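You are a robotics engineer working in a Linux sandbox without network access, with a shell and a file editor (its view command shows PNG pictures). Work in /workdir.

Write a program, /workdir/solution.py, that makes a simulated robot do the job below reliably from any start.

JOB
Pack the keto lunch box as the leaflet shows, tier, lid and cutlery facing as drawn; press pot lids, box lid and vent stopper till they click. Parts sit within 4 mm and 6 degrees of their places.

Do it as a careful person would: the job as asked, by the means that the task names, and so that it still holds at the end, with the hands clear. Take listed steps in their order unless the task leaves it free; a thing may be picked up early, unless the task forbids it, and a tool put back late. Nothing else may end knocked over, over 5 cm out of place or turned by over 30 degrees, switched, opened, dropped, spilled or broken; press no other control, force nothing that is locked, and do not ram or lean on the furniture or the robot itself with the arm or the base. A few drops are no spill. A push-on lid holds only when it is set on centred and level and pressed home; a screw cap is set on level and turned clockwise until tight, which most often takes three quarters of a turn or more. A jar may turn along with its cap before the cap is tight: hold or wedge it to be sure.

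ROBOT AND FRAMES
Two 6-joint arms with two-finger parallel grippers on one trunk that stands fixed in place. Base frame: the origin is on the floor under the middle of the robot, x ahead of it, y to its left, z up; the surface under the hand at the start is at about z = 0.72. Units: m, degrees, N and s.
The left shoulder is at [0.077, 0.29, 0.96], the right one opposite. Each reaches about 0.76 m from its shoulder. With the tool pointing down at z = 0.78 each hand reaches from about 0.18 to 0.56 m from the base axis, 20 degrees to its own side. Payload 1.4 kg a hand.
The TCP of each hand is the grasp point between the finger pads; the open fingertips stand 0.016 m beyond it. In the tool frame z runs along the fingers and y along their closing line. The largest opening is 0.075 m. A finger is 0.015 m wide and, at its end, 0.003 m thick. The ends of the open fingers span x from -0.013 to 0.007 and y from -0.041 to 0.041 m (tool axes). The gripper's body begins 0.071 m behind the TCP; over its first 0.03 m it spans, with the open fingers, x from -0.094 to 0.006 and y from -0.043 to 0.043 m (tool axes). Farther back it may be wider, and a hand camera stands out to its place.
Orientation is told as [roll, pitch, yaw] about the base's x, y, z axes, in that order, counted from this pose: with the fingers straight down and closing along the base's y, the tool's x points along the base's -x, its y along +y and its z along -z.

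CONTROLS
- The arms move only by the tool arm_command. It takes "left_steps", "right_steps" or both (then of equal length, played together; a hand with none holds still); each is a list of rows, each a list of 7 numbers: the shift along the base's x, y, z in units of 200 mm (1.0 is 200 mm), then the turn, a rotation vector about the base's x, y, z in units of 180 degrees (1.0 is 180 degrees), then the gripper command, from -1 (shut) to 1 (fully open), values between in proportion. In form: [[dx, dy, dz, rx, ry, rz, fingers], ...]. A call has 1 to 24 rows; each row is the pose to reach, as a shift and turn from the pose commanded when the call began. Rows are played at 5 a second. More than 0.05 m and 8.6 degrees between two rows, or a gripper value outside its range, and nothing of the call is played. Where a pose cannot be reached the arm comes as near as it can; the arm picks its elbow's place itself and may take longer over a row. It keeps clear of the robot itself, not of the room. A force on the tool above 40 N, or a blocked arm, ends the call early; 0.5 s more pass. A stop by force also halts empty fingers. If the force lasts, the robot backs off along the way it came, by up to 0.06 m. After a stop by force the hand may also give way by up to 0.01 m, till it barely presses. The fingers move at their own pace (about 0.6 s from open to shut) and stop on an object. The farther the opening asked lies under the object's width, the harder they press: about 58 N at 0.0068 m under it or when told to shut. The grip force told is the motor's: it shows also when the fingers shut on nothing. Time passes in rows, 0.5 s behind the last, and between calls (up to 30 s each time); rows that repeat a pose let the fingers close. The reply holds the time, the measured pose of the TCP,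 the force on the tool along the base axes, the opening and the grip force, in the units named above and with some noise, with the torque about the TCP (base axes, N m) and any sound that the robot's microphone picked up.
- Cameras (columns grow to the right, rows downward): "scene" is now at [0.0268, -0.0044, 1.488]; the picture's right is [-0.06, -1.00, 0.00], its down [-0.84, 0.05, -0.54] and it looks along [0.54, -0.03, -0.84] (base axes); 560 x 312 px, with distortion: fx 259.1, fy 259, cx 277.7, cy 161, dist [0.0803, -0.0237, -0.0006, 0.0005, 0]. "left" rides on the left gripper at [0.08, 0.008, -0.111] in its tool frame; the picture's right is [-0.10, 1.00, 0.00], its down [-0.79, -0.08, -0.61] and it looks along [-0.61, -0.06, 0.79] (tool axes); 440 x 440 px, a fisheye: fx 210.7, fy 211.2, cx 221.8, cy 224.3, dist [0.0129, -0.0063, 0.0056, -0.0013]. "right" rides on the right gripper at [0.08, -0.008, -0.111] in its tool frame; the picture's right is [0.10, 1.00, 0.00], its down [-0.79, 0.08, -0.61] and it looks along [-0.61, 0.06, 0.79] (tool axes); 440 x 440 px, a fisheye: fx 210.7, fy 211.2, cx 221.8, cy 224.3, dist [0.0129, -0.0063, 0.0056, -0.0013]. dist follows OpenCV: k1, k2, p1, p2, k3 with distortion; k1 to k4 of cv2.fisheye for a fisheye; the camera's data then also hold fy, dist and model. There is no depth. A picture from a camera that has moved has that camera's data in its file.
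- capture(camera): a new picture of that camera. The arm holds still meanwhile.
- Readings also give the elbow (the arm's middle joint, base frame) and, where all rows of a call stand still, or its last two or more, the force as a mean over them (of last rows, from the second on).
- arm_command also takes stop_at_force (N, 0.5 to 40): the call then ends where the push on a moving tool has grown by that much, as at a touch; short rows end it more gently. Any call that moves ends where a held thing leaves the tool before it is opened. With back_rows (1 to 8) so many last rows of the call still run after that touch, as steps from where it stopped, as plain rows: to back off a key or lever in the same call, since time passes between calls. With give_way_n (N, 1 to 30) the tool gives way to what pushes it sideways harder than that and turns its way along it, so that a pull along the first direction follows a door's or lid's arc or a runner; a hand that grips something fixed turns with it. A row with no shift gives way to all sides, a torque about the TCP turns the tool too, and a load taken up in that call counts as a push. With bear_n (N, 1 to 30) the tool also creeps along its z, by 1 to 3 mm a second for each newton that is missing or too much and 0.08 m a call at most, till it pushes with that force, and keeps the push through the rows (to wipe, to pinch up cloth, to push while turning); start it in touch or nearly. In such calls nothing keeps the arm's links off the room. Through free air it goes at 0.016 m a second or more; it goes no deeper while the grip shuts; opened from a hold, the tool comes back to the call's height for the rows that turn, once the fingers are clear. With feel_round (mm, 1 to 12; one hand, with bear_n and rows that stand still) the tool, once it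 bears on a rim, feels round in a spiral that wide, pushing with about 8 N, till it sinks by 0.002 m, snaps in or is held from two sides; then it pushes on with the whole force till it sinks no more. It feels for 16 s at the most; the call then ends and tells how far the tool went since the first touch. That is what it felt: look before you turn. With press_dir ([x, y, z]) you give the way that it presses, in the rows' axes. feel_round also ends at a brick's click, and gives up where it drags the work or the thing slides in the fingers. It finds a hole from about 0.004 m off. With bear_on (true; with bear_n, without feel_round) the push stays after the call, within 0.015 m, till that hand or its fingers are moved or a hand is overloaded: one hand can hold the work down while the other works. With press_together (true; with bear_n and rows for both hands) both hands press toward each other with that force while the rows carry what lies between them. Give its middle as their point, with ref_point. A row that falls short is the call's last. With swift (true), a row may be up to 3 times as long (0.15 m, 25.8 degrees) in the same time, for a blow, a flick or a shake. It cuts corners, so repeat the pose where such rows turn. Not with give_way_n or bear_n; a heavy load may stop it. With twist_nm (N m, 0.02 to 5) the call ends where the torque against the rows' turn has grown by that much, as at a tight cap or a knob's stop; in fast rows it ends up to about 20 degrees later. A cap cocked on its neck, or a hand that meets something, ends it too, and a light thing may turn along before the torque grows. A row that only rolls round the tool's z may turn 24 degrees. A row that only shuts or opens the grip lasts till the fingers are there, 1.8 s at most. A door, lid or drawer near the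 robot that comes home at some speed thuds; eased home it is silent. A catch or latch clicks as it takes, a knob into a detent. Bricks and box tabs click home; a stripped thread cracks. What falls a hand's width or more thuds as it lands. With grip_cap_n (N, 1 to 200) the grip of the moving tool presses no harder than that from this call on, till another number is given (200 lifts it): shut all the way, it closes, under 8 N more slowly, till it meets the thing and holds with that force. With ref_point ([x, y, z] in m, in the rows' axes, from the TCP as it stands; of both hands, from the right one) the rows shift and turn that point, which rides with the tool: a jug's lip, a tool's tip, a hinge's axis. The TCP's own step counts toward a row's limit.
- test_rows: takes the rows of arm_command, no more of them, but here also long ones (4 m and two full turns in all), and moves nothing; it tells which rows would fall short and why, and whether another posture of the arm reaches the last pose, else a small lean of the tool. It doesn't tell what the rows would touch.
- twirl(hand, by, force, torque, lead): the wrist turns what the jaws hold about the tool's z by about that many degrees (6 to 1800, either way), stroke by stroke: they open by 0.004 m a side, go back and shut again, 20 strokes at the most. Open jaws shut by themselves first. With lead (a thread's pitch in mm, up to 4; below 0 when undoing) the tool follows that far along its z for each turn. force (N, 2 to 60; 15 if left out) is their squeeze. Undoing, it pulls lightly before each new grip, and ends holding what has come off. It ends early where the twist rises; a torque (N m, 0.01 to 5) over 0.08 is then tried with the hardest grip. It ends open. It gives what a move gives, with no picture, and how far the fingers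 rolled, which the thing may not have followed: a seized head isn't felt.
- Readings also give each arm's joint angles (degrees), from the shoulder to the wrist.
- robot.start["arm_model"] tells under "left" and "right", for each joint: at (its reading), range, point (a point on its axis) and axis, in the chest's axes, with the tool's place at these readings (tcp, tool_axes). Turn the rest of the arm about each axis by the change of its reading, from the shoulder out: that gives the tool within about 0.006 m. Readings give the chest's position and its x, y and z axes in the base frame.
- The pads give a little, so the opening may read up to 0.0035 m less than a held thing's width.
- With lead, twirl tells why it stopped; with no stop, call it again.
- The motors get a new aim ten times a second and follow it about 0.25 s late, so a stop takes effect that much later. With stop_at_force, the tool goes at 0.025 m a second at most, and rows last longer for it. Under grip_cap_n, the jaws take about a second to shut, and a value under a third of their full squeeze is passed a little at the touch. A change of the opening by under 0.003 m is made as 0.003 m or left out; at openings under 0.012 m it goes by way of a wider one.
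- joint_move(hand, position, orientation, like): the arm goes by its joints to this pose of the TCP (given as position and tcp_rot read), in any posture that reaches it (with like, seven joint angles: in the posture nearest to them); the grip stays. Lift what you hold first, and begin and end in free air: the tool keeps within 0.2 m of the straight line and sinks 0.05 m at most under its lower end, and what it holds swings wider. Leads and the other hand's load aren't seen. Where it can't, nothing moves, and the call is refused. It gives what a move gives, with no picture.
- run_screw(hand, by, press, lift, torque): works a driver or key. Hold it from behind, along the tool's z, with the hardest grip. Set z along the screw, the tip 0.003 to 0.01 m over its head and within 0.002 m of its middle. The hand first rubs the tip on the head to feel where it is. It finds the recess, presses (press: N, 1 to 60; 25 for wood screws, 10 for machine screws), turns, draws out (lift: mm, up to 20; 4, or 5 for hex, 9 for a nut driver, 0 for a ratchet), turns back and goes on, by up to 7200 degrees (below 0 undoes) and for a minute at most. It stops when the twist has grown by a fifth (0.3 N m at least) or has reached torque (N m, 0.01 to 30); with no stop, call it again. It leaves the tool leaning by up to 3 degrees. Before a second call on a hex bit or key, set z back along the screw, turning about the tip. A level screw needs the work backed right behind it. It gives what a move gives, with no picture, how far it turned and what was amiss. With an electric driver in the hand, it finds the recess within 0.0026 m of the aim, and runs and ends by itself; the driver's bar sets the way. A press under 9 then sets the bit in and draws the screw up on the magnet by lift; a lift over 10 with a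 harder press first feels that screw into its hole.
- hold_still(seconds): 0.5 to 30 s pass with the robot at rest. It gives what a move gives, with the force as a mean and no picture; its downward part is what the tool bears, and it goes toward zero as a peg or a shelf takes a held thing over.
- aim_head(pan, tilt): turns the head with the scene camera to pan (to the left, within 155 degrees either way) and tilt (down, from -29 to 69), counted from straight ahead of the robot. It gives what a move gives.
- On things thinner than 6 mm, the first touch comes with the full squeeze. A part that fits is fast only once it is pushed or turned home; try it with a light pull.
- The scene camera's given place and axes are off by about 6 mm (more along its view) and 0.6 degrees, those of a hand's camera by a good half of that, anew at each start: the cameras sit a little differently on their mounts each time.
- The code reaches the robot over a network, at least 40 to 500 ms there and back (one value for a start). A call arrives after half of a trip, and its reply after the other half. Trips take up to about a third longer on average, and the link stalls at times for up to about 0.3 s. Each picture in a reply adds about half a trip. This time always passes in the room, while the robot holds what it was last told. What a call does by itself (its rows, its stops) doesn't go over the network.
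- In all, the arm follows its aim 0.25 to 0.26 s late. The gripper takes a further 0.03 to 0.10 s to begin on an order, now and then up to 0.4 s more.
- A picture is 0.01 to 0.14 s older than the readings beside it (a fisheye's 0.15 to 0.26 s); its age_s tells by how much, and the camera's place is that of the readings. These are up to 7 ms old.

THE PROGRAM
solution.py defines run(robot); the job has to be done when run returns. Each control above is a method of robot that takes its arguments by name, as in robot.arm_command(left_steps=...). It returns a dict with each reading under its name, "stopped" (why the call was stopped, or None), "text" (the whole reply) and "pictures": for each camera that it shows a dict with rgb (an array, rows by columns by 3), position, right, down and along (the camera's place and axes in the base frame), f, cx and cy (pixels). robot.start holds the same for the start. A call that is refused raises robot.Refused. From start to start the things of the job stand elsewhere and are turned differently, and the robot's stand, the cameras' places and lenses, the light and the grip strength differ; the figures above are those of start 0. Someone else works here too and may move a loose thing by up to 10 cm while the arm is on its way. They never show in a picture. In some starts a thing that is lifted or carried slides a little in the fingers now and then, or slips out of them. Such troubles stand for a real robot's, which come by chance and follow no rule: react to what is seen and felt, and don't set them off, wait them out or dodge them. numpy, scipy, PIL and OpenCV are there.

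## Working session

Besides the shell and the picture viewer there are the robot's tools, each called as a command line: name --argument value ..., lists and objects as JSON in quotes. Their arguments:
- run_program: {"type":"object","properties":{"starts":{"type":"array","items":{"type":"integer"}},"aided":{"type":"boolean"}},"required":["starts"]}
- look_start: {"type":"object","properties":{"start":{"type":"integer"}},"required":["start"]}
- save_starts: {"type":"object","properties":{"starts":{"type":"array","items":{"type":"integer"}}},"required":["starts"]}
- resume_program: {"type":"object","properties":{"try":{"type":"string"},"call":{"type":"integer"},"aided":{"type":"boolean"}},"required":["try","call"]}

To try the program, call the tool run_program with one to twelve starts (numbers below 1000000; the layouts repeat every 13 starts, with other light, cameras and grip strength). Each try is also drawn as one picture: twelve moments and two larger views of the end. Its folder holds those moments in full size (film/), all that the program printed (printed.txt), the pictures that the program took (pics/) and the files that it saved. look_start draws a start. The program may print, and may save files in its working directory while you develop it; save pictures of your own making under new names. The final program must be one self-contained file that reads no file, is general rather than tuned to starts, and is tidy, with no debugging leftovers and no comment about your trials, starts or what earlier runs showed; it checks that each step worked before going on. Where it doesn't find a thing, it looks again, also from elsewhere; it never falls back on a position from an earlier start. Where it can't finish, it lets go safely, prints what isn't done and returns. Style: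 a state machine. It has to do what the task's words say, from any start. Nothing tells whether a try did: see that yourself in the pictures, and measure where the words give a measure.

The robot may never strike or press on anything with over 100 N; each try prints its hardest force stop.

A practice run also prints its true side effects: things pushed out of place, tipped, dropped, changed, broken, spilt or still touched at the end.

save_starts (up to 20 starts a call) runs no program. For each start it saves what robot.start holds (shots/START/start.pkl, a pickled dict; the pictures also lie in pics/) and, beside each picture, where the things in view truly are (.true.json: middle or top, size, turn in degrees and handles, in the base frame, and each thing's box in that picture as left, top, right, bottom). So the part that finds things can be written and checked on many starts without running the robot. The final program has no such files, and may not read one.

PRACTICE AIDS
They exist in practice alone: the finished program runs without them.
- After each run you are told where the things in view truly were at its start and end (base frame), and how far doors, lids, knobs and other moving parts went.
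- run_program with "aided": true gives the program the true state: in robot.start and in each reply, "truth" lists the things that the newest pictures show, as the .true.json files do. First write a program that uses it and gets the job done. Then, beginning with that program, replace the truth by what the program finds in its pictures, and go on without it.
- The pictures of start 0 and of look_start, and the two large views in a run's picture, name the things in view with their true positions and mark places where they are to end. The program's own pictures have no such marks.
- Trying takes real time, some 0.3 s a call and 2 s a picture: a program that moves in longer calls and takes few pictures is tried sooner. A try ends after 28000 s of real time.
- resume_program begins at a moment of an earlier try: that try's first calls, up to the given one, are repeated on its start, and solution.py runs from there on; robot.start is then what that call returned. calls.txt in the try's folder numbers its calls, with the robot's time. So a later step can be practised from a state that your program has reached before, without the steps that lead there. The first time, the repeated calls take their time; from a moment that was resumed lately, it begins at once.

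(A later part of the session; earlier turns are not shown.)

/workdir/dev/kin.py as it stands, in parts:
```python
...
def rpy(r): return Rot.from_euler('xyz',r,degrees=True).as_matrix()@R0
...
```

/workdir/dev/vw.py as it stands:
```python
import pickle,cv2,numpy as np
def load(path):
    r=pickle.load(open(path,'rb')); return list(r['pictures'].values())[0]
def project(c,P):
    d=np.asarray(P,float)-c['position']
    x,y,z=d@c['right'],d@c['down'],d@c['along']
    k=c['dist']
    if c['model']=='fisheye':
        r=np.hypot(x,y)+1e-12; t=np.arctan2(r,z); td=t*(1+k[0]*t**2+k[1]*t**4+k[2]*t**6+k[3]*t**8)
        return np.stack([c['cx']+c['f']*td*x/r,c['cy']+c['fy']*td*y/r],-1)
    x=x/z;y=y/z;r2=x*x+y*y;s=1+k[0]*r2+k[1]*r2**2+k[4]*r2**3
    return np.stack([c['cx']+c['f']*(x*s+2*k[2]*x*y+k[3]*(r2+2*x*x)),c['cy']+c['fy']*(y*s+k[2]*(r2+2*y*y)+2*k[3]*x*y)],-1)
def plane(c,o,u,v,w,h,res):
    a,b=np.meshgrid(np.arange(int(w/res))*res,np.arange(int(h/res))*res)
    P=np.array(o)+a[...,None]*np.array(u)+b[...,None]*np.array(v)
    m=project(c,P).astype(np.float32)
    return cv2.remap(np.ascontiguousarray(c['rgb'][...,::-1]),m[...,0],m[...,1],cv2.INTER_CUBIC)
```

run_program --starts '[0,1,5]' --aided true

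```text
start 0: the program ran to its end; ended at 257 s after 189 calls; force stops 0; side effects: none; picture: runs/008_start0/film.png
truly, at the start (base frame, m): upper tier middle [0.549, 0.213, 0.752], turned -5.0 degrees; dip pot middle [0.56, -0.394, 0.748], turned -90.0 degrees; hard boiled egg middle [0.56, -0.242, 0.758], turned -90.0 degrees; hard boiled egg middle [0.56, -0.318, 0.758], turned -90.0 degrees; dip pot middle [0.56, -0.47, 0.748], turned -90.0 degrees; waxed cheese round middle [0.637, -0.242, 0.737], turned -90.0 degrees; waxed cheese round middle [0.637, -0.318, 0.737], turned -90.0 degrees; almond cup middle [0.475, -0.56, 0.742], turned -90.0 degrees; lunch fork middle [0.388, 0.028, 0.739], turned -90.0 degrees; lunch spoon middle [0.388, -0.128, 0.739], turned -90.0 degrees; divider middle [0.446, 0.002, 0.758], turned -90.0 degrees; divider middle [0.486, 0.002, 0.758], turned -90.0 degrees; ice pack middle [0.475, -0.442, 0.737], turned 0.0 degrees; egg cradle middle [0.474, -0.28, 0.752], turned 0.0 degrees; olive cup middle [0.555, -0.56, 0.742], turned -90.0 degrees; blueberry cup middle [0.635, -0.56, 0.742], turned -90.0 degrees
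truly, at the end (base frame, m): upper tier middle [0.549, 0.213, 0.752], turned -5.0 degrees; dip pot middle [0.56, -0.394, 0.748], turned -90.0 degrees; hard boiled egg middle [0.56, -0.242, 0.758], turned -90.0 degrees; hard boiled egg middle [0.56, -0.318, 0.758], turned -90.0 degrees; dip pot middle [0.56, -0.47, 0.748], turned -90.0 degrees; waxed cheese round middle [0.637, -0.242, 0.737], turned -90.0 degrees; waxed cheese round middle [0.637, -0.318, 0.737], turned -90.0 degrees; almond cup middle [0.475, -0.56, 0.742], turned -90.0 degrees; lunch fork middle [0.388, 0.028, 0.739], turned -90.0 degrees; lunch spoon middle [0.388, -0.128, 0.739], turned -90.0 degrees; divider middle [0.446, 0.002, 0.758], turned -90.0 degrees; divider middle [0.486, 0.002, 0.758], turned -90.0 degrees; ice pack middle [0.475, -0.442, 0.737], turned 0.0 degrees; egg cradle middle [0.474, -0.28, 0.752], turned 0.0 degrees; olive cup middle [0.555, -0.56, 0.742], turned -90.0 degrees; blueberry cup middle [0.635, -0.56, 0.742], turned -90.0 degrees

start 1: the program ran to its end; ended at 294 s after 189 calls; force stops 0; side effects: none; picture: runs/008_start1/film.png
truly, at the start (base frame, m): upper tier middle [0.566, 0.215, 0.752], turned -9.0 degrees; dip pot middle [0.56, -0.394, 0.748], turned -90.0 degrees; hard boiled egg middle [0.56, -0.242, 0.758], turned -90.0 degrees; hard boiled egg middle [0.56, -0.318, 0.758], turned -90.0 degrees; dip pot middle [0.56, -0.47, 0.748], turned -90.0 degrees; waxed cheese round middle [0.637, -0.242, 0.737], turned -90.0 degrees; waxed cheese round middle [0.637, -0.318, 0.737], turned -90.0 degrees; almond cup middle [0.475, -0.56, 0.742], turned -90.0 degrees; lunch fork middle [0.388, 0.028, 0.739], turned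 -90.0 degrees; lunch spoon middle [0.388, -0.128, 0.739], turned -90.0 degrees; divider middle [0.446, 0.002, 0.758], turned -90.0 degrees; divider middle [0.486, 0.002, 0.758], turned -90.0 degrees; ice pack middle [0.475, -0.442, 0.737], turned 0.0 degrees; egg cradle middle [0.474, -0.28, 0.752], turned 0.0 degrees; olive cup middle [0.555, -0.56, 0.742], turned -90.0 degrees; blueberry cup middle [0.635, -0.56, 0.742], turned -90.0 degrees
truly, at the end (base frame, m): upper tier middle [0.566, 0.215, 0.752], turned -9.0 degrees; dip pot middle [0.56, -0.394, 0.748], turned -90.0 degrees; hard boiled egg middle [0.56, -0.242, 0.758], turned -90.0 degrees; hard boiled egg middle [0.56, -0.318, 0.758], turned -90.0 degrees; dip pot middle [0.56, -0.47, 0.748], turned -90.0 degrees; waxed cheese round middle [0.637, -0.242, 0.737], turned -90.0 degrees; waxed cheese round middle [0.637, -0.318, 0.737], turned -90.0 degrees; almond cup middle [0.475, -0.56, 0.742], turned -90.0 degrees; lunch fork middle [0.388, 0.028, 0.739], turned -90.0 degrees; lunch spoon middle [0.388, -0.128, 0.739], turned -90.0 degrees; divider middle [0.446, 0.002, 0.758], turned -90.0 degrees; divider middle [0.486, 0.002, 0.758], turned -90.0 degrees; ice pack middle [0.475, -0.442, 0.737], turned 0.0 degrees; egg cradle middle [0.474, -0.28, 0.752], turned 0.0 degrees; olive cup middle [0.555, -0.56, 0.742], turned -90.0 degrees; blueberry cup middle [0.635, -0.56, 0.742], turned -90.0 degrees

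start 5: the program ran to its end; ended at 308 s after 189 calls; force stops 0; side effects: none; picture: runs/008_start5/film.png
truly, at the start (base frame, m): upper tier middle [0.579, 0.209, 0.752], turned 4.0 degrees; dip pot middle [0.56, -0.394, 0.748], turned -90.0 degrees; hard boiled egg middle [0.56, -0.242, 0.758], turned -90.0 degrees; hard boiled egg middle [0.56, -0.318, 0.758], turned -90.0 degrees; dip pot middle [0.56, -0.47, 0.748], turned -90.0 degrees; waxed cheese round middle [0.637, -0.242, 0.737], turned -90.0 degrees; waxed cheese round middle [0.637, -0.318, 0.737], turned -90.0 degrees; almond cup middle [0.475, -0.56, 0.742], turned -90.0 degrees; lunch fork middle [0.388, 0.028, 0.739], turned -90.0 degrees; lunch spoon middle [0.388, -0.128, 0.739], turned -90.0 degrees; divider middle [0.446, 0.002, 0.758], turned -90.0 degrees; divider middle [0.486, 0.002, 0.758], turned -90.0 degrees; ice pack middle [0.475, -0.442, 0.737], turned 0.0 degrees; egg cradle middle [0.474, -0.28, 0.752], turned 0.0 degrees; olive cup middle [0.555, -0.56, 0.742], turned -90.0 degrees; blueberry cup middle [0.635, -0.56, 0.742], turned -90.0 degrees
truly, at the end (base frame, m): upper tier middle [0.579, 0.209, 0.752], turned 4.0 degrees; dip pot middle [0.56, -0.394, 0.748], turned -90.0 degrees; hard boiled egg middle [0.56, -0.242, 0.758], turned -90.0 degrees; hard boiled egg middle [0.56, -0.318, 0.758], turned -90.0 degrees; dip pot middle [0.56, -0.47, 0.748], turned -90.0 degrees; waxed cheese round middle [0.637, -0.242, 0.737], turned -90.0 degrees; waxed cheese round middle [0.637, -0.318, 0.737], turned -90.0 degrees; almond cup middle [0.475, -0.56, 0.742], turned -90.0 degrees; lunch fork middle [0.388, 0.028, 0.739], turned -90.0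 degrees; lunch spoon middle [0.388, -0.128, 0.739], turned -90.0 degrees; divider middle [0.446, 0.002, 0.758], turned -90.0 degrees; divider middle [0.486, 0.002, 0.758], turned -90.0 degrees; ice pack middle [0.475, -0.442, 0.737], turned 0.0 degrees; egg cradle middle [0.474, -0.28, 0.752], turned 0.0 degrees; olive cup middle [0.555, -0.56, 0.742], turned -90.0 degrees; blueberry cup middle [0.635, -0.56, 0.742], turned -90.0 degrees
```

```bash
ls /workdir/runs
```

```text
002_start0
003_start0
004_start0
005_start0
006_start0
007_start0
008_start0
008_start1
008_start5
```

```bash
cd /workdir/dev; ls -l --time-style=full-iso ../runs/008*/shots.pkl ../runs/008*/solution.py ../runs/008*/film.png | cut -c30-; python3 -c "
from vw import *
st,sh=pickle.load(open('../runs/008_start0/shots.pkl','rb'))
f=[s for s in sh if s['tag']=='fingers' and s['cam']=='left']
print([s['read']['left_gripper_width'] for s in f])
def g(s):
    im=s['pic']['rgb'][180:350,90:370,::-1]; im=(255*(im/255.)**0.6).astype(np.uint8)
    im=cv2.resize(im,None,fx=3,fy=3,interpolation=cv2.INTER_CUBIC)
    for x in range(100,370,20): cv2.putText(im,str(x),((x-90)*3-10,10),0,0.35,(0,0,255)); cv2.line(im,((x-90)*3+1,12),((x-90)*3+1,20),(0,0,255))
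    for y in range(200,350,20): cv2.putText(im,str(y),(0,(y-180)*3+4),0,0.35,(0,0,255)); cv2.line(im,(22,(y-180)*3+1),(30,(y-180)*3+1),(0,0,255))
    return im
cv2.imwrite('../v/a.png',np.vstack([np.hstack([g(f[0]),g(f[1])]),np.hstack([g(f[2]),g(f[3])])]))
"
```

```text
3417 1970-01-01 00:00:00.000000000 +0000 ../runs/008_start0/film.png
7879 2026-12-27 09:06:42.451109599 +0000 ../runs/008_start0/shots.pkl
5398 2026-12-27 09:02:33.254766837 +0000 ../runs/008_start0/solution.py
5279 1970-01-01 00:00:00.000000000 +0000 ../runs/008_start1/film.png
7874 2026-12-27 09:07:04.959108588 +0000 ../runs/008_start1/shots.pkl
5398 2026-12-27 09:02:33.510754112 +0000 ../runs/008_start1/solution.py
5008 1970-01-01 00:00:00.000000000 +0000 ../runs/008_start5/film.png
7876 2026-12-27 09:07:17.623108019 +0000 ../runs/008_start5/shots.pkl
5398 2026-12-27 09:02:33.395116304 +0000 ../runs/008_start5/solution.py
[0.075, 0.049, 0.023, 0.0]
```

View /workdir/v/a.png

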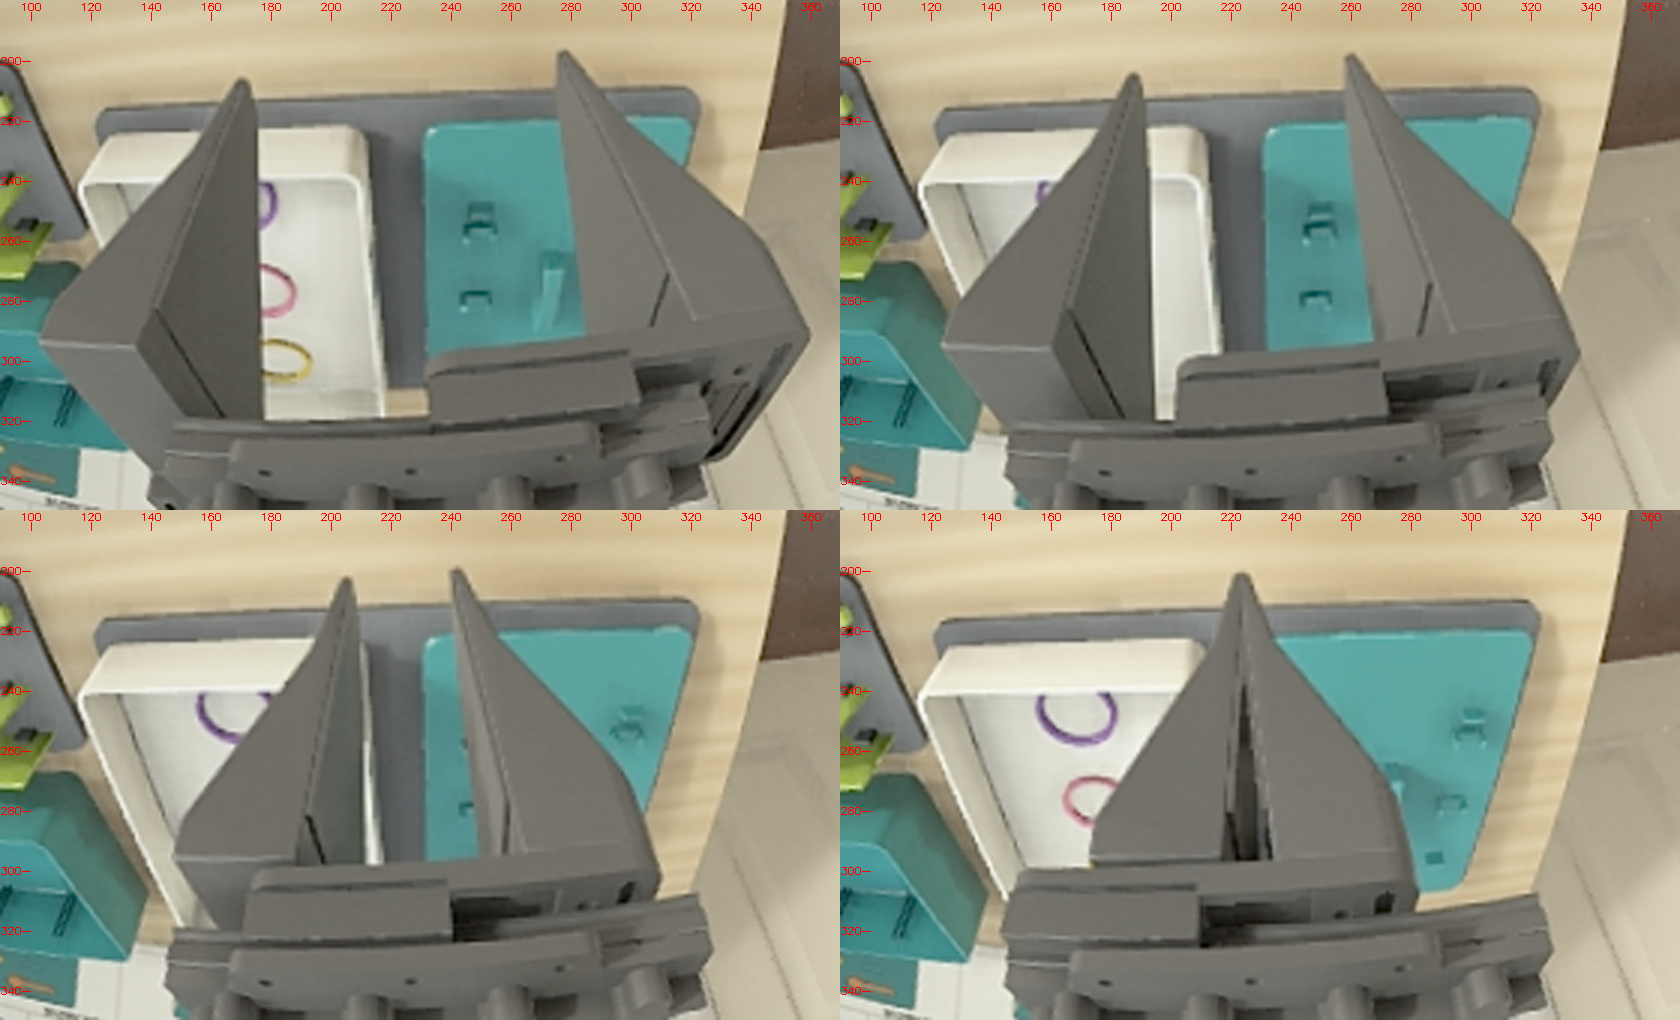

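```bash
cd /workdir/dev; cat > t4.py <<'EOF'
from vw import *
from kin import *
from scipy.optimize import least_squares
np.set_printoptions(precision=4,suppress=True,linewidth=200)
for run in ['0','1','5']:
  st,sh=pickle.load(open(f'../runs/008_start{run}/shots.pkl','rb'))
  for h in ['left','right']:
    M=[]
    for s in sh:
        if s['cam']!=h: continue
        c=s['pic'];p=np.array(s['read'][h+'_position']);R=rpy(s['read'][h+'_tcp_rot'])
        M.append(np.r_[R.T@(c['position']-p),R.T@c['right'],R.T@c['down'],R.T@c['along']])
    print(run,h,np.mean(M,0),np.std(M,0).max(),c['f'],c['fy'],c['cx'],c['cy'],c['dist'])
    if run=='0' and h=='left': m=np.mean(M,0); cam=dict(c,position=m[:3],right=m[3:6],down=m[6:9],along=m[9:])
W=[.075,.049,.023,0]
pts={'tipL':(-1,[(170,206),(187,204),(205,202),(222.5,201)]),'kinkL':(-1,[(154,230),(174,228),(193,227),(212,225)]),'shL':(-1,[(108,283),(128,282),(151,282),(174,284)]),
'boL':(-1,[(103,293),(124,294),(148,295),(173,297)]),'biL':(-1,[(135,295),(160,295),(188,296),(218,296)]),
'tipR':(1,[(277.5,196.5),(260,198),(242,199),(224,201)]),'shR':(1,[(344,261),(322,263),(298,268),(275,270)]),'boR':(1,[(359,291),(336,297),(309,303),(283,307)]),'biR':(1,[(321,286),(294,291),(264,294),(234,296)])}
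for k,(sg,uv) in pts.items():
    f=lambda P:np.concatenate([project(cam,P+[0,sg*w/2,0])-u for w,u in zip(W,uv)])
    r=least_squares(f,[0,0,0.]); print(k,r.x,np.abs(r.fun).max().round(1))
EOF
python3 t4.py
```

```text
0 left [ 0.0805  0.008  -0.1108 -0.0974  0.9952 -0.0004 -0.7869 -0.0773 -0.6122 -0.6093 -0.0593  0.7907] 0.0005232640655673466 210.7 211.2 221.8 224.3 [ 0.0129 -0.0063  0.0056 -0.0013]
0 right [ 0.0805 -0.0078 -0.1111  0.0975  0.9952 -0.0004 -0.787   0.0768 -0.6122 -0.6092  0.06    0.7907] 0.0006039576311036872 210.7 211.2 221.8 224.3 [ 0.0129 -0.0063  0.0056 -0.0013]
1 left [ 0.0805  0.0081 -0.1109 -0.0974  0.9953 -0.0006 -0.7863 -0.0773 -0.613  -0.6101 -0.0592  0.7901] 0.001448190043638744 210.7 211.2 221.8 224.3 [ 0.0129 -0.0063  0.0056 -0.0013]
1 right [ 0.0804 -0.0078 -0.1112  0.098   0.9952 -0.0004 -0.7863  0.0772 -0.6131 -0.6101  0.0604  0.79  ] 0.0010560392350026095 210.7 211.2 221.8 224.3 [ 0.0129 -0.0063  0.0056 -0.0013]
5 left [ 0.0806  0.0077 -0.1108 -0.0975  0.9952  0.0002 -0.7869 -0.077  -0.6122 -0.6093 -0.0598  0.7907] 0.0005421497271016129 210.7 211.2 221.8 224.3 [ 0.0129 -0.0063  0.0056 -0.0013]
5 right [ 0.0805 -0.008  -0.1112  0.0976  0.9952  0.0002 -0.7869  0.0773 -0.6123 -0.6094  0.0596  0.7907] 0.0005552656021234536 210.7 211.2 221.8 224.3 [ 0.0129 -0.0063  0.0056 -0.0013]
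tipL [0.0051 0.0008 0.0132] 0.5
kinkL [ 0.0023 -0.0057 -0.0095] 0.7
shL [ 0.0032 -0.0223 -0.0525] 1.2
boL [ 0.0051 -0.021  -0.061 ] 1.4
biL [ 0.0071 -0.0012 -0.0625] 1.5
tipR [0.0046 0.0026 0.0142] 0.8
shR [ 0.0016  0.0259 -0.0471] 1.2
boR [ 0.0018  0.026  -0.0674] 1.5
biR [ 0.0064  0.0062 -0.0632] 1.1
```

```bash
cd /workdir
cd dev; cat > p1_geom.py <<'EOF'
"""Packs the keto lunch box."""
import cv2
import numpy as np
from scipy.spatial import ConvexHull
from scipy.spatial.transform import Rotation

MM = 0.001
DEG = np.pi / 180
X, Y, Z = np.eye(3)


# ---------------------------------------------------------------- poses

def rot(vector):
    """Rotation matrix of a rotation vector."""
    return cv2.Rodrigues(np.asarray(vector, float))[0]


def rotvec(matrix):
    return Rotation.from_matrix(matrix[:3, :3]).as_rotvec()


def pose(position=(0, 0, 0), rotation=None, yaw=0.0):
    T = np.eye(4)
    T[:3, :3] = rot(Z * yaw * DEG) if rotation is None else rotation
    T[:3, 3] = position
    return T


def inv(T):
    return pose(-T[:3, :3].T @ T[:3, 3], T[:3, :3].T)


def apply(T, points):
    return np.asarray(points, float) @ T[:3, :3].T + T[:3, 3]


def twist(d):
    """The pose of a small shift d[:3] and turn d[3:]."""
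    return pose(d[:3], rot(d[3:]))


def untwist(T):
    return np.r_[T[:3, 3], rotvec(T)]


def shifted(T, shift):
    return pose(T[:3, 3] + shift, T[:3, :3])


def yaw_of(T):
    return np.arctan2(T[1, 0], T[0, 0]) / DEG


def tilt_of(T):
    return np.arccos(np.clip(T[2, 2], -1, 1)) / DEG


def wrap(angle, period=360):
    return (angle + period / 2) % period - period / 2


def unit(v):
    return v / (np.linalg.norm(v, axis=-1, keepdims=True) + 1e-12)


def dot(a, b):
    return (a * b).sum(-1)


def tool(yaw, lean=0.0, roll=0.0):
    """Tool axes with the fingers down, their tips leaning by `lean` toward the heading `yaw`."""
    turn = Rotation.from_euler("xyz", [roll, -lean, yaw], degrees=True).as_matrix()
    return turn @ np.diag([-1.0, 1.0, -1.0])
EOF
cat > p2_shape.py <<'EOF'


# ---------------------------------------------------------------- shapes

class Shape:
    """A thing's edges, for fitting it to pictures, and the convex solids with which it hides others."""

    def __init__(self, colour, step=5 * MM):
        self.colour, self.step = colour, step
        self.edges = np.zeros((0, 15))  # point, tangent, the two faces' normals, radius, inner, crease
        self.rounds = np.zeros((0, 4))  # radius, height and normal of a turned surface
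        self.solids = []
        self.corners = np.zeros((0, 3))

    def add(self, points, tangent, first, second, radius=0.0, inner=False, crease=False):
        points = np.asarray(points, float)
        columns = [np.broadcast_to(v, points.shape) for v in (points, tangent, first, second)]
        flags = np.broadcast_to([radius, inner, crease], points.shape)
        self.edges = np.vstack([self.edges, np.hstack(columns + [flags])])
        return self

    def spread(self, length):
        count = max(1, int(round(length / self.step)))
        return (np.arange(count) + 0.5) / count

    def line(self, a, b, first, second, **kind):
        a, b = np.array(a, float), np.array(b, float)
        points = a + self.spread(np.linalg.norm(b - a))[:, None] * (b - a)
        return self.add(points, unit(b - a), first, second, **kind)

    def solid(self, points):
        points = np.asarray(points, float)
        planes = np.unique(ConvexHull(points).equations.round(6), axis=0)
        middle = (points.min(0) + points.max(0)) / 2
        self.solids.append((planes, middle, np.linalg.norm(points - middle, axis=1).max()))
        self.corners = np.vstack([self.corners, points])
        return self

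    def outline(self, sx, sy, corner):
        """Points and outward normals round a rectangle with rounded corners."""
        points, normals = [], []
        for k in range(4):
            out, along = rot(Z * k * np.pi / 2).T[:2]
            a, b = ((sx, sy) if k % 2 == 0 else (sy, sx)) / np.array(2.0) - corner
            if b > MM:
                for t in self.spread(2 * b):
                    points.append(out * (a + corner) + along * b * (2 * t - 1))
                    normals.append(out)
            if corner > MM:
                for t in self.spread(corner * np.pi / 2) * np.pi / 2:
                    normals.append(out * np.cos(t) + along * np.sin(t))
                    points.append(out * a + along * b + corner * normals[-1])
        return np.array(points), np.array(normals)

    def loop(self, sx, sy, corner, z, at=(0, 0), up=1, out=1, radius=0.0, slope=0.0, **kind):
        """The edge between a level face (looking up or down) and a wall (looking out or in)."""
        points, normals = self.outline(sx, sy, corner)
        wall = unit(out * normals + slope * Z)
        points = points + [*at, z] - radius * (wall + up * Z)
        return self.add(points, np.cross(Z, normals), up * Z, wall, radius, **kind)

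    def ring(self, radius, z, **kind):
        return self.loop(2 * radius, 2 * radius, radius, z, **kind)

    def posts(self, sx, sy, corner, z0, z1, at=(0, 0), **kind):
        for i in (-1, 1):
            for j in (-1, 1):
                foot = at[0] + i * (sx / 2 - corner), at[1] + j * (sy / 2 - corner)
                self.line([*foot, z0], [*foot, z1], i * X, j * Y, radius=corner, **kind)
        return self

    def slab(self, sx, sy, z0, z1, at=(0, 0), cut=0.0):
        plan = [(i * (sx / 2 - a), j * (sy / 2 - b)) for i in (-1, 1) for j in (-1, 1) for a, b in ((0, cut), (cut, 0))]
        return self.solid([(at[0] + x, at[1] + y, z) for x, y in plan for z in (z0, z1)])

    def block(self, sx, sy, z0, z1, at=(0, 0), corner=0.0, bevel=0.0, foot=True, inner=False, crease=False):
        self.loop(sx, sy, corner, z1, at, radius=bevel, inner=inner, crease=crease)
        if foot:
            self.loop(sx, sy, corner, z0, at, up=-1, radius=bevel, inner=inner)
        self.posts(sx, sy, corner, z0 + bevel, z1 - bevel, at, inner=inner)
        return self.slab(sx, sy, z0, z1, at, cut=0.6 * corner)

    def walls(self, sx, sy, wall, z0, z1):
        for side in (-1, 1):
            self.slab(wall, sy - 2 * wall, z0, z1, (side * (sx - wall) / 2, 0))
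            self.slab(sx - 2 * wall, wall, z0, z1, (0, side * (sy - wall) / 2))
        return self

    def turned(self, profile):
        """A surface of revolution through the (radius, height) pairs, from the foot up."""
        profile = np.array(profile, float)
        for a, b in zip(profile, profile[1:]):
            normal = unit(np.array([b[1] - a[1], a[0] - b[0]]))
            rows = [np.r_[a + t * (b - a), normal] for t in self.spread(np.linalg.norm(b - a))]
            self.rounds = np.vstack([self.rounds, rows])
        rough = profile[::max(1, len(profile) // 5)].tolist() + profile[-1:].tolist()
        angles = np.arange(12) * np.pi / 6
        return self.solid([(r * np.cos(t), r * np.sin(t), z) for r, z in rough for t in angles])

    def contour(self, eye):
        """Points and tangents of the edges that show from `eye`, the way out of the thing at each,
        and whether the thing's own colour lies on both sides."""
        E = self.edges
        point, tangent, first, second, radius = E[:, :3], E[:, 3:6], E[:, 6:9], E[:, 9:12], E[:, 12:13]
        view = eye - point
        view -= dot(view, tangent)[:, None] * tangent
        faces = np.c_[dot(view, first), dot(view, second)] > radius
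        rim = faces[:, 0] != faces[:, 1]
        across = np.cross(tangent, unit(view))
        across *= np.sign(dot(across, first + second))[:, None]
        out = np.where(rim[:, None], unit(across + view * radius / dot(view, view)[:, None]), unit(first + second))
        keep = rim | (faces.all(1) & (E[:, 14] > 0))
        found = [(point + radius * out, tangent, across, (E[:, 13] > 0) | ~rim, keep)]
        r, z, nr, nz = self.rounds.T
        cosine = (nr * r + nz * (z - eye[2])) / (nr * np.hypot(*eye[:2]) + 1e-12)
        for side in (-1, 1):
            angle = np.arctan2(eye[1], eye[0]) + side * np.arccos(np.clip(cosine, -1, 1))
            c, s = np.cos(angle), np.sin(angle)
            point, normal = np.c_[r * c, r * s, z], np.c_[nr * c, nr * s, nz]
            found.append((point, unit(np.cross(normal, eye - point)), normal, r < 0, abs(cosine) < 1))
        return [np.concatenate(column) for column in zip(*found)]

    def hides(self, eye, points, margin=0.0):
        """Which of the points lie behind this shape, grown by `margin`."""
        hidden = np.zeros(len(points), bool)
        rays = points - eye
        lengths = dot(rays, rays)
        for planes, middle, reach in self.solids:
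            nearest = np.clip(rays @ (middle - eye) / lengths, 0, 1)[:, None] * rays + eye - middle
            near = np.flatnonzero((dot(nearest, nearest) < (reach + max(0, 2 * margin)) ** 2) & ~hidden)
            if len(near):
                rate = rays[near] @ planes[:, :3].T
                when = (margin - planes[:, 3] - planes[:, :3] @ eye) / np.where(abs(rate) < 1e-12, 1e-12, rate)
                enter = np.where(rate <= -1e-12, when, 0).max(1)
                hidden[near] = enter < np.where(rate > -1e-12, when, 1).min(1).clip(max=1)
        return hidden
EOF
cat > p4_vision.py <<'EOF'


# ---------------------------------------------------------------- pictures

def chroma(rgb):
    """Two coordinates of hue and saturation and a weak one of brightness."""
    total = rgb.sum(-1) + 20.0
    return np.stack([(rgb[..., 0] - rgb[..., 1]) / total, (rgb[..., 1] - rgb[..., 2]) / total,
                     0.1 * np.log(total)], -1)


class Picture:
    def __init__(self, data):
        self.data = data
        self.fisheye = data["model"] == "fisheye"
        self.focal = np.array([data["f"], data["fy"]], float)
        self.centre = np.array([data["cx"], data["cy"]], float)
        self.dist = np.array(data["dist"], float)
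        u, _, v = np.linalg.svd(np.array([data["right"], data["down"], data["along"]]).T)
        self.camera = pose(data["position"], u @ v)
        self.rgb = np.asarray(data["rgb"], np.float32)

    def project(self, points):
        """Pixels of points given in the camera's frame."""
        k = self.dist
        if self.fisheye:
            r = np.hypot(points[..., 0], points[..., 1])[..., None] + 1e-12
            t = np.arctan2(r, points[..., 2:]).clip(max=1.4)
            flat = points[..., :2] / r * t * (1 + t**2 * (k[0] + t**2 * (k[1] + t**2 * (k[2] + t**2 * k[3]))))
        else:
            flat = (points[..., :2] / points[..., 2:].clip(min=1e-3)).clip(-1.5, 1.5)
            r2 = dot(flat, flat)[..., None]
            flat = (flat * (1 + r2 * (k[0] + r2 * (k[1] + r2 * k[4])) + 2 * (flat @ k[[3, 2]])[..., None])
                    + r2 * k[[3, 2]])
        return flat * self.focal + self.centre

    def slopes(self, points):
        pixels = self.project(points)
        return pixels, np.stack([self.project(points + 1e-5 * axis) - pixels for axis in (X, Y, Z)], -1) * 1e5

    def shows(self, pixels):
        """Whether pixels lie in the picture and, in a hand's picture, off the gripper's body."""
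        inside = ((pixels > 3) & (pixels < np.array(self.rgb.shape[1::-1]) - 4)).all(-1)
        if self.fisheye:
            inside &= (np.linalg.norm(pixels - 220, axis=-1) < 222) & (pixels[..., 1] < 400)
            inside &= (pixels[..., 1] < 285) | (abs(pixels[..., 0] - 222) > 125)
        return inside

    def sample(self, pixels):
        pixels = pixels.astype(np.float32)
        return cv2.remap(self.rgb, pixels[..., 0], pixels[..., 1], cv2.INTER_CUBIC, borderMode=cv2.BORDER_REPLICATE)

    def edge_scores(self, pixels, normals, colours, inner, reach):
        """How much each offset along the normals looks like the edge of a thing of the given colour."""
        offsets = np.arange(-reach - 3, reach + 3.1, 0.5)
        lines = pixels[:, None] + offsets[:, None] * normals[:, None]
        aside = (normals[:, ::-1] * [1, -1])[:, None]
        rgb = (self.sample(lines - 1.2 * aside) + self.sample(lines) + self.sample(lines + 1.2 * aside)).clip(0) / 3
        step = np.linalg.norm(rgb[:, 7:-5] + rgb[:, 8:-4] - rgb[:, 5:-7] - rgb[:, 4:-8], axis=-1) / 3
        contrast = step / (0.02 * rgb[:, 6:-6].sum(-1) + 4)
        unlike = np.linalg.norm(chroma(rgb) - colours[:, None], axis=-1)
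        within, beyond = unlike[:, 2:-10], unlike[:, 10:-2]
        own = 1 / (1 + (within / 0.13) ** 4)
        gate = np.where(inner[:, None], 0.5 * own / (1 + (beyond / 0.13) ** 4),
                        own * (0.1 + np.clip((beyond - within) / 0.06, -0.1, 0.9)))
        a, b, c = step[:, :-2], step[:, 1:-1], step[:, 2:]
        score = ((b >= a) & (b > c)) * (gate * contrast**2 / (0.25 + contrast**2))[:, 1:-1]
        place = offsets[7:-7] + 0.25 * ((c - a) / (2 * b - a - c + 1e-6)).clip(-1, 1)
        best = np.argsort(-score, axis=1)[:, :5]
        return np.take_along_axis(place, best, 1), np.take_along_axis(score, best, 1)
EOF
cat > p3_parts.py <<'EOF'


COLOURS = {name: chroma(np.array(rgb, float)) for name, rgb in dict(
    teal=(22, 100, 100), yellow=(230, 195, 30), lime=(150, 180, 50), orange=(225, 110, 35), red=(180, 28, 30),
    blue=(65, 145, 215), egg=(200, 140, 85), white=(195, 190, 175), grey=(80, 80, 80), purple=(80, 35, 100),
    pink=(150, 50, 75), ochre=(125, 100, 20), black=(45, 43, 40)).items()}
EOF
cat > dims.py <<'EOF'
D=dict(bx=.246,by=.156,bz=.066,bc=.008,bw=.003,bf=.003,bring=.022,bringw=.003,bringz=.006,bpu=.08,bpv=.035,
 brail1=.052,brail2=.108,brailz=.006,braill=.12,bslot=.04,bgap=.0025,brib=.003,bribd=.005,bribz=.05,
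 tx=.246,ty=.156,tz=.048,tz0=.004,tc=.008,tw=.003,tf=.007,tring=.02,tringw=.003,tringz=.01,tpu=.07,
 lx=.246,ly=.156,lz=.008,lz0=.004,lc=.008,lhx=.06,lhy=.014,lhz=.024,lvu=.102,lvr=.009,lvi=.006,lvz=.014,
 cx=.066,cy=.136,cz=.012,chy=.034,chr=.016,cfx=.04,cfy=.006,cfz=.048,
 ix=.05,iy=.135,iz=.018,ic=.004,ib=.002,
 pr0=.019,pr1=.022,pz=.04,pri=.0195, kr=.024,kz=.008, chr0=.022,chz=.019,chb=.003,
 er=.0215,ez=.056,ee=.025, ur0=.018,ur1=.026,uz=.028, sr=.0105,sz=.012,sz0=.005,
 dx=.148,dy=.003,dz=.055,dtx=.04,dtz=.06,
 rx=.226,ry=.40,rc=.008,mx=.16,my=.295,qx=.27,qy=.37,trz=.008)
def build(D):
    g=type('G',(),D); S={}
    s=Shape('teal').loop(g.bx,g.by,g.bc,g.bz).loop(g.bx,g.by,g.bc,0,up=-1).posts(g.bx,g.by,g.bc,0.003,g.bz)
    s.loop(g.bx-2*g.bw,g.by-2*g.bw,g.bc-g.bw,g.bz,out=-1,inner=True).walls(g.bx,g.by,g.bw,0,g.bz)
    S['box']=s
    s=Shape('white').loop(g.tx,g.ty,g.tc,g.tz).loop(g.tx,g.ty,g.tc,g.tz0,up=-1).posts(g.tx,g.ty,g.tc,g.tz0,g.tz).walls(g.tx,g.ty,g.tw,g.tz0,g.tz)
    S['tier']=s
    S['lid']=Shape('teal').block(g.lx,g.ly,g.lz0,g.lz,corner=g.lc)
    s=Shape('yellow',4*MM).block(g.cx,g.cy,0,g.cz).block(g.cfx,g.cfy,g.cz,g.cfz,foot=False)
    for k in (-1,1): s.ring(g.chr,g.cz,at=(0,k*g.chy),out=-1)
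    S['cradle']=s
    S['ice']=Shape('blue',4*MM).block(g.ix,g.iy,0,g.iz,corner=g.ic,bevel=g.ib)
    sl=(g.pr0-g.pr1)/g.pz
    S['pot']=Shape('white',3*MM).ring(g.pr1,g.pz,slope=sl).ring(g.pr0,0,up=-1,slope=sl).turned([(g.pr0,0),(g.pr1,g.pz)])
    S['cap']=Shape('orange',3*MM).ring(g.kr,g.kz).ring(g.kr,0,up=-1).turned([(g.kr,0),(g.kr,g.kz)])
    S['cheese']=Shape('red',3*MM).loop(2*g.chr0,2*g.chr0,g.chr0,g.chz,radius=g.chb).loop(2*g.chr0,2*g.chr0,g.chr0,0,up=-1,radius=g.chb).turned([(g.chr0,g.chb),(g.chr0,g.chz-g.chb)])
    t=np.linspace(0.25,np.pi,30)
    S['egg']=Shape('egg',3*MM).turned(np.c_[g.er*np.sin(t),g.ee-np.cos(t)*np.where(t<np.pi/2,g.ee,g.ez-g.ee)])
    sl=(g.ur0-g.ur1)/g.uz
    for c in ['purple','pink','ochre']: S[c]=Shape(c,3*MM).ring(g.ur1,g.uz,slope=sl).ring(g.ur0,0,up=-1,slope=sl).turned([(g.ur0,0),(g.ur1,g.uz)])
    S['stopper']=Shape('yellow',2*MM).ring(g.sr,g.sz).ring(g.sr,g.sz0,up=-1).turned([(g.sr,g.sz0),(g.sr,g.sz)])
    S['divider']=Shape('lime',4*MM).block(g.dx,g.dy,0,g.dz).block(g.dtx,g.dy,g.dz,g.dtz,foot=False)
    for n,a,b in [('rtray',g.rx,g.ry),('mtray',g.mx,g.my),('ltray',g.qx,g.qy)]: S[n]=Shape('grey',8*MM).block(a,b,0,g.trz,corner=g.rc)
    return S
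EOF
cat > lib.py <<'EOF'
import pickle,os,sys
for _f in ['p1_geom','p2_shape','p4_vision','p3_parts','dims']:
    exec(open(os.path.dirname(os.path.abspath(__file__))+'/'+_f+'.py').read())
np.set_printoptions(precision=2,suppress=True,linewidth=200)
EOF
cat > fit0.py <<'EOF'
from lib import *
def finger_shape(side):
    s=Shape('black'); s.solid([(x,side*y,z) for x,y,z in [(.006,0,.016),(-.002,0,.016),(.005,.003,.015),(.006,0,-.065),(.005,.025,-.065),(.004,.025,-.048),(-.065,0,-.07),(-.065,.024,-.07)]]); return s
FING={k:finger_shape(k) for k in (-1,1)}
def tcp_of(read,h): return pose(read[h+'_position'],Rotation.from_euler('xyz',read[h+'_tcp_rot'],degrees=True).as_matrix()@np.diag([-1.,1,-1]))
def contours(pic,C,objs,S,fingers):
    """objs: list of (shape name, pose); returns per-point arrays"""
    out=[]
    for i,(n,T) in enumerate(objs):
        P,t,o,inner,keep=S[n].contour(apply(inv(T),C[:3,3]))
        idx=np.flatnonzero(keep); M=inv(C)@T; Pc=apply(M,P[idx]); ok=pic.shows(pic.project(Pc))&(Pc[:,2]>0.02); idx=idx[ok]
        out.append((np.full(len(idx),i),idx,P[idx],Pc[ok],t[idx]@M[:3,:3].T,o[idx]@M[:3,:3].T,inner[idx],np.tile(COLOURS[S[n].colour],(len(idx),1))))
    who,idx,P,Pc,t,o,inner,col=[np.concatenate(c) for c in zip(*out)]
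    Q=Pc-unit(Pc)*0.002+o*0.0007; hid=np.zeros(len(Q),bool)
    for n,T in objs:
        M=inv(T)@C; hid|=S[n].hides(M[:3,3],apply(M,Q),-0.0003)
    for sh,M in fingers: hid|=sh.hides(M[:3,3],apply(M,Q),0.005)
    who,idx,P,Pc,t,o,inner,col=[a[~hid] for a in (who,idx,P,Pc,t,o,inner,col)]
    uv,J=pic.slopes(Pc); tt=np.einsum('nij,nj->ni',J,t); n=unit(tt[:,::-1]*[1,-1]); n*=np.where(dot(n,np.einsum('nij,nj->ni',J,o))<0,-1,1)[:,None]
    return dict(who=who,idx=idx,P=P,Pc=Pc,uv=uv,n=n,g=np.einsum('ni,nij->nj',n,J),inner=inner,col=col)
def soft(place,score,pred,sig,out=0.08):
    w=score*np.exp(-0.5*((place-pred[:,None])/sig)**2); W=w.sum(1)
    return (w*place).sum(1)/(W+1e-9),W/(W+out)
def fitcam(pic,C,objs,S,fingers,sched=((28,(14,10,7,5)),(10,(5,3.5,2.5)),(5,(2,1.5,1,1)))):
    for reach,sigs in sched:
        c=contours(pic,C,objs,S,fingers); place,score=pic.edge_scores(c['uv'],c['n'],c['col'],c['inner'],reach)
        A=-np.c_[c['g'],np.cross(c['Pc'],c['g'])]; d=np.zeros(6)
        for sig in sigs:
            for _ in range(3):
                m,w=soft(place,score,A@d,sig); w=w/sig**2
                d=np.linalg.solve(A.T@(A*w[:,None])+np.diag([1/.005**2]*3+[1/.03**2]*3),A.T@(w*m))
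        C=C@twist(d)
    c['m']=m;c['w']=w*sig**2;c['res']=m-A@d
    return C,c
def draw(pic,c,s=2):
    im=cv2.resize(pic.rgb[...,::-1].clip(0,255).astype(np.uint8),None,fx=s,fy=s,interpolation=cv2.INTER_CUBIC)
    for p,w in zip(c['uv'],c['w']): cv2.circle(im,tuple(int(v) for v in ((p+.5)*s-.5)*16),12,(0,255,0) if w>.5 else (0,0,255),-1,cv2.LINE_AA,4)
    return im
def fingers_of(s):
    h=s['cam']; M=inv(tcp_of(s['read'],h))@Picture(s['pic']).camera; w=s['read'][h+'_gripper_width']
    return [(FING[k],pose([0,-k*w/2,0])@M) for k in (-1,1)]
def world(run):
    tier={0:(.549,.213,-5),1:(.566,.215,-9),5:(.579,.209,4)}[run]; z=.728
    Tt=pose([*tier[:2],z],yaw=tier[2])
    O=[('box',pose([.612,-.045,.72],yaw=90)),('tier',Tt),('lid',Tt@pose([0,.18,0])),('cradle',pose([.474,-.28,z])),('ice',pose([.475,-.442,z])),
       ('pot',pose([.56,-.394,z])),('pot',pose([.56,-.47,z])),('egg',pose([.56,-.242,z+.002])),('egg',pose([.56,-.318,z+.002])),('cheese',pose([.637,-.242,z])),('cheese',pose([.637,-.318,z])),
       ('cap',pose([.637,-.394,z])),('cap',pose([.637,-.47,z])),('purple',pose([.475,-.56,z])),('pink',pose([.555,-.56,z])),('ochre',pose([.635,-.56,z])),
       ('divider',pose([.446,.002,z],yaw=90)),('divider',pose([.486,.002,z],yaw=90)),('stopper',pose([.468,-.136,z])),
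       ('rtray',pose([.552,-.395,.72])),('mtray',pose([.443,-.05,.72])),('ltray',Tt@pose([0,.09,-.008]))]
    return O
if __name__=='__main__':
    import time
    S=build(D); st,sh=pickle.load(open('../runs/008_start0/shots.pkl','rb')); O=world(0); ims=[]
    for i in [5,8,12,35,40,45]:
        s=sh[i]; pic=Picture(s['pic']); t=time.time(); C,c=fitcam(pic,pic.camera,O,S,fingers_of(s))
        d=untwist(inv(pic.camera)@C); print(s['cam'],len(c['w']),c['w'].mean(),d[:3]*1e3,d[3:]/DEG,time.time()-t)
        ims.append(draw(pic,c)[100:720])
    cv2.imwrite('../v/a.png',np.vstack([np.hstack(ims[i:i+2]) for i in (0,2,4)]))
EOF
python3 fit0.py
```

```text
left 291 0.606886244765722 [6.06 1.73 1.61] [ 2.93 -1.54  0.1 ] 0.08445262908935547
left 688 0.6528328149641679 [ 1.63  2.47 -3.54] [ 1.64 -0.45  0.47] 0.14008283615112305
left 354 0.7771959574545921 [ 3.76  0.57 -1.35] [ 0.8  -1.03  0.95] 0.07735061645507812
right 985 0.6218444716799765 [-0.82 -0.17  0.59] [-1.16 -0.51 -1.33] 0.1384720802307129
right 861 0.7172466112093472 [-2.24 -1.51 -0.58] [-1.11 -0.48 -0.25] 0.09441256523132324
right 671 0.7412607203893801 [ 3.01  1.36 -0.87] [0.45 0.21 0.4 ] 0.06854891777038574
```

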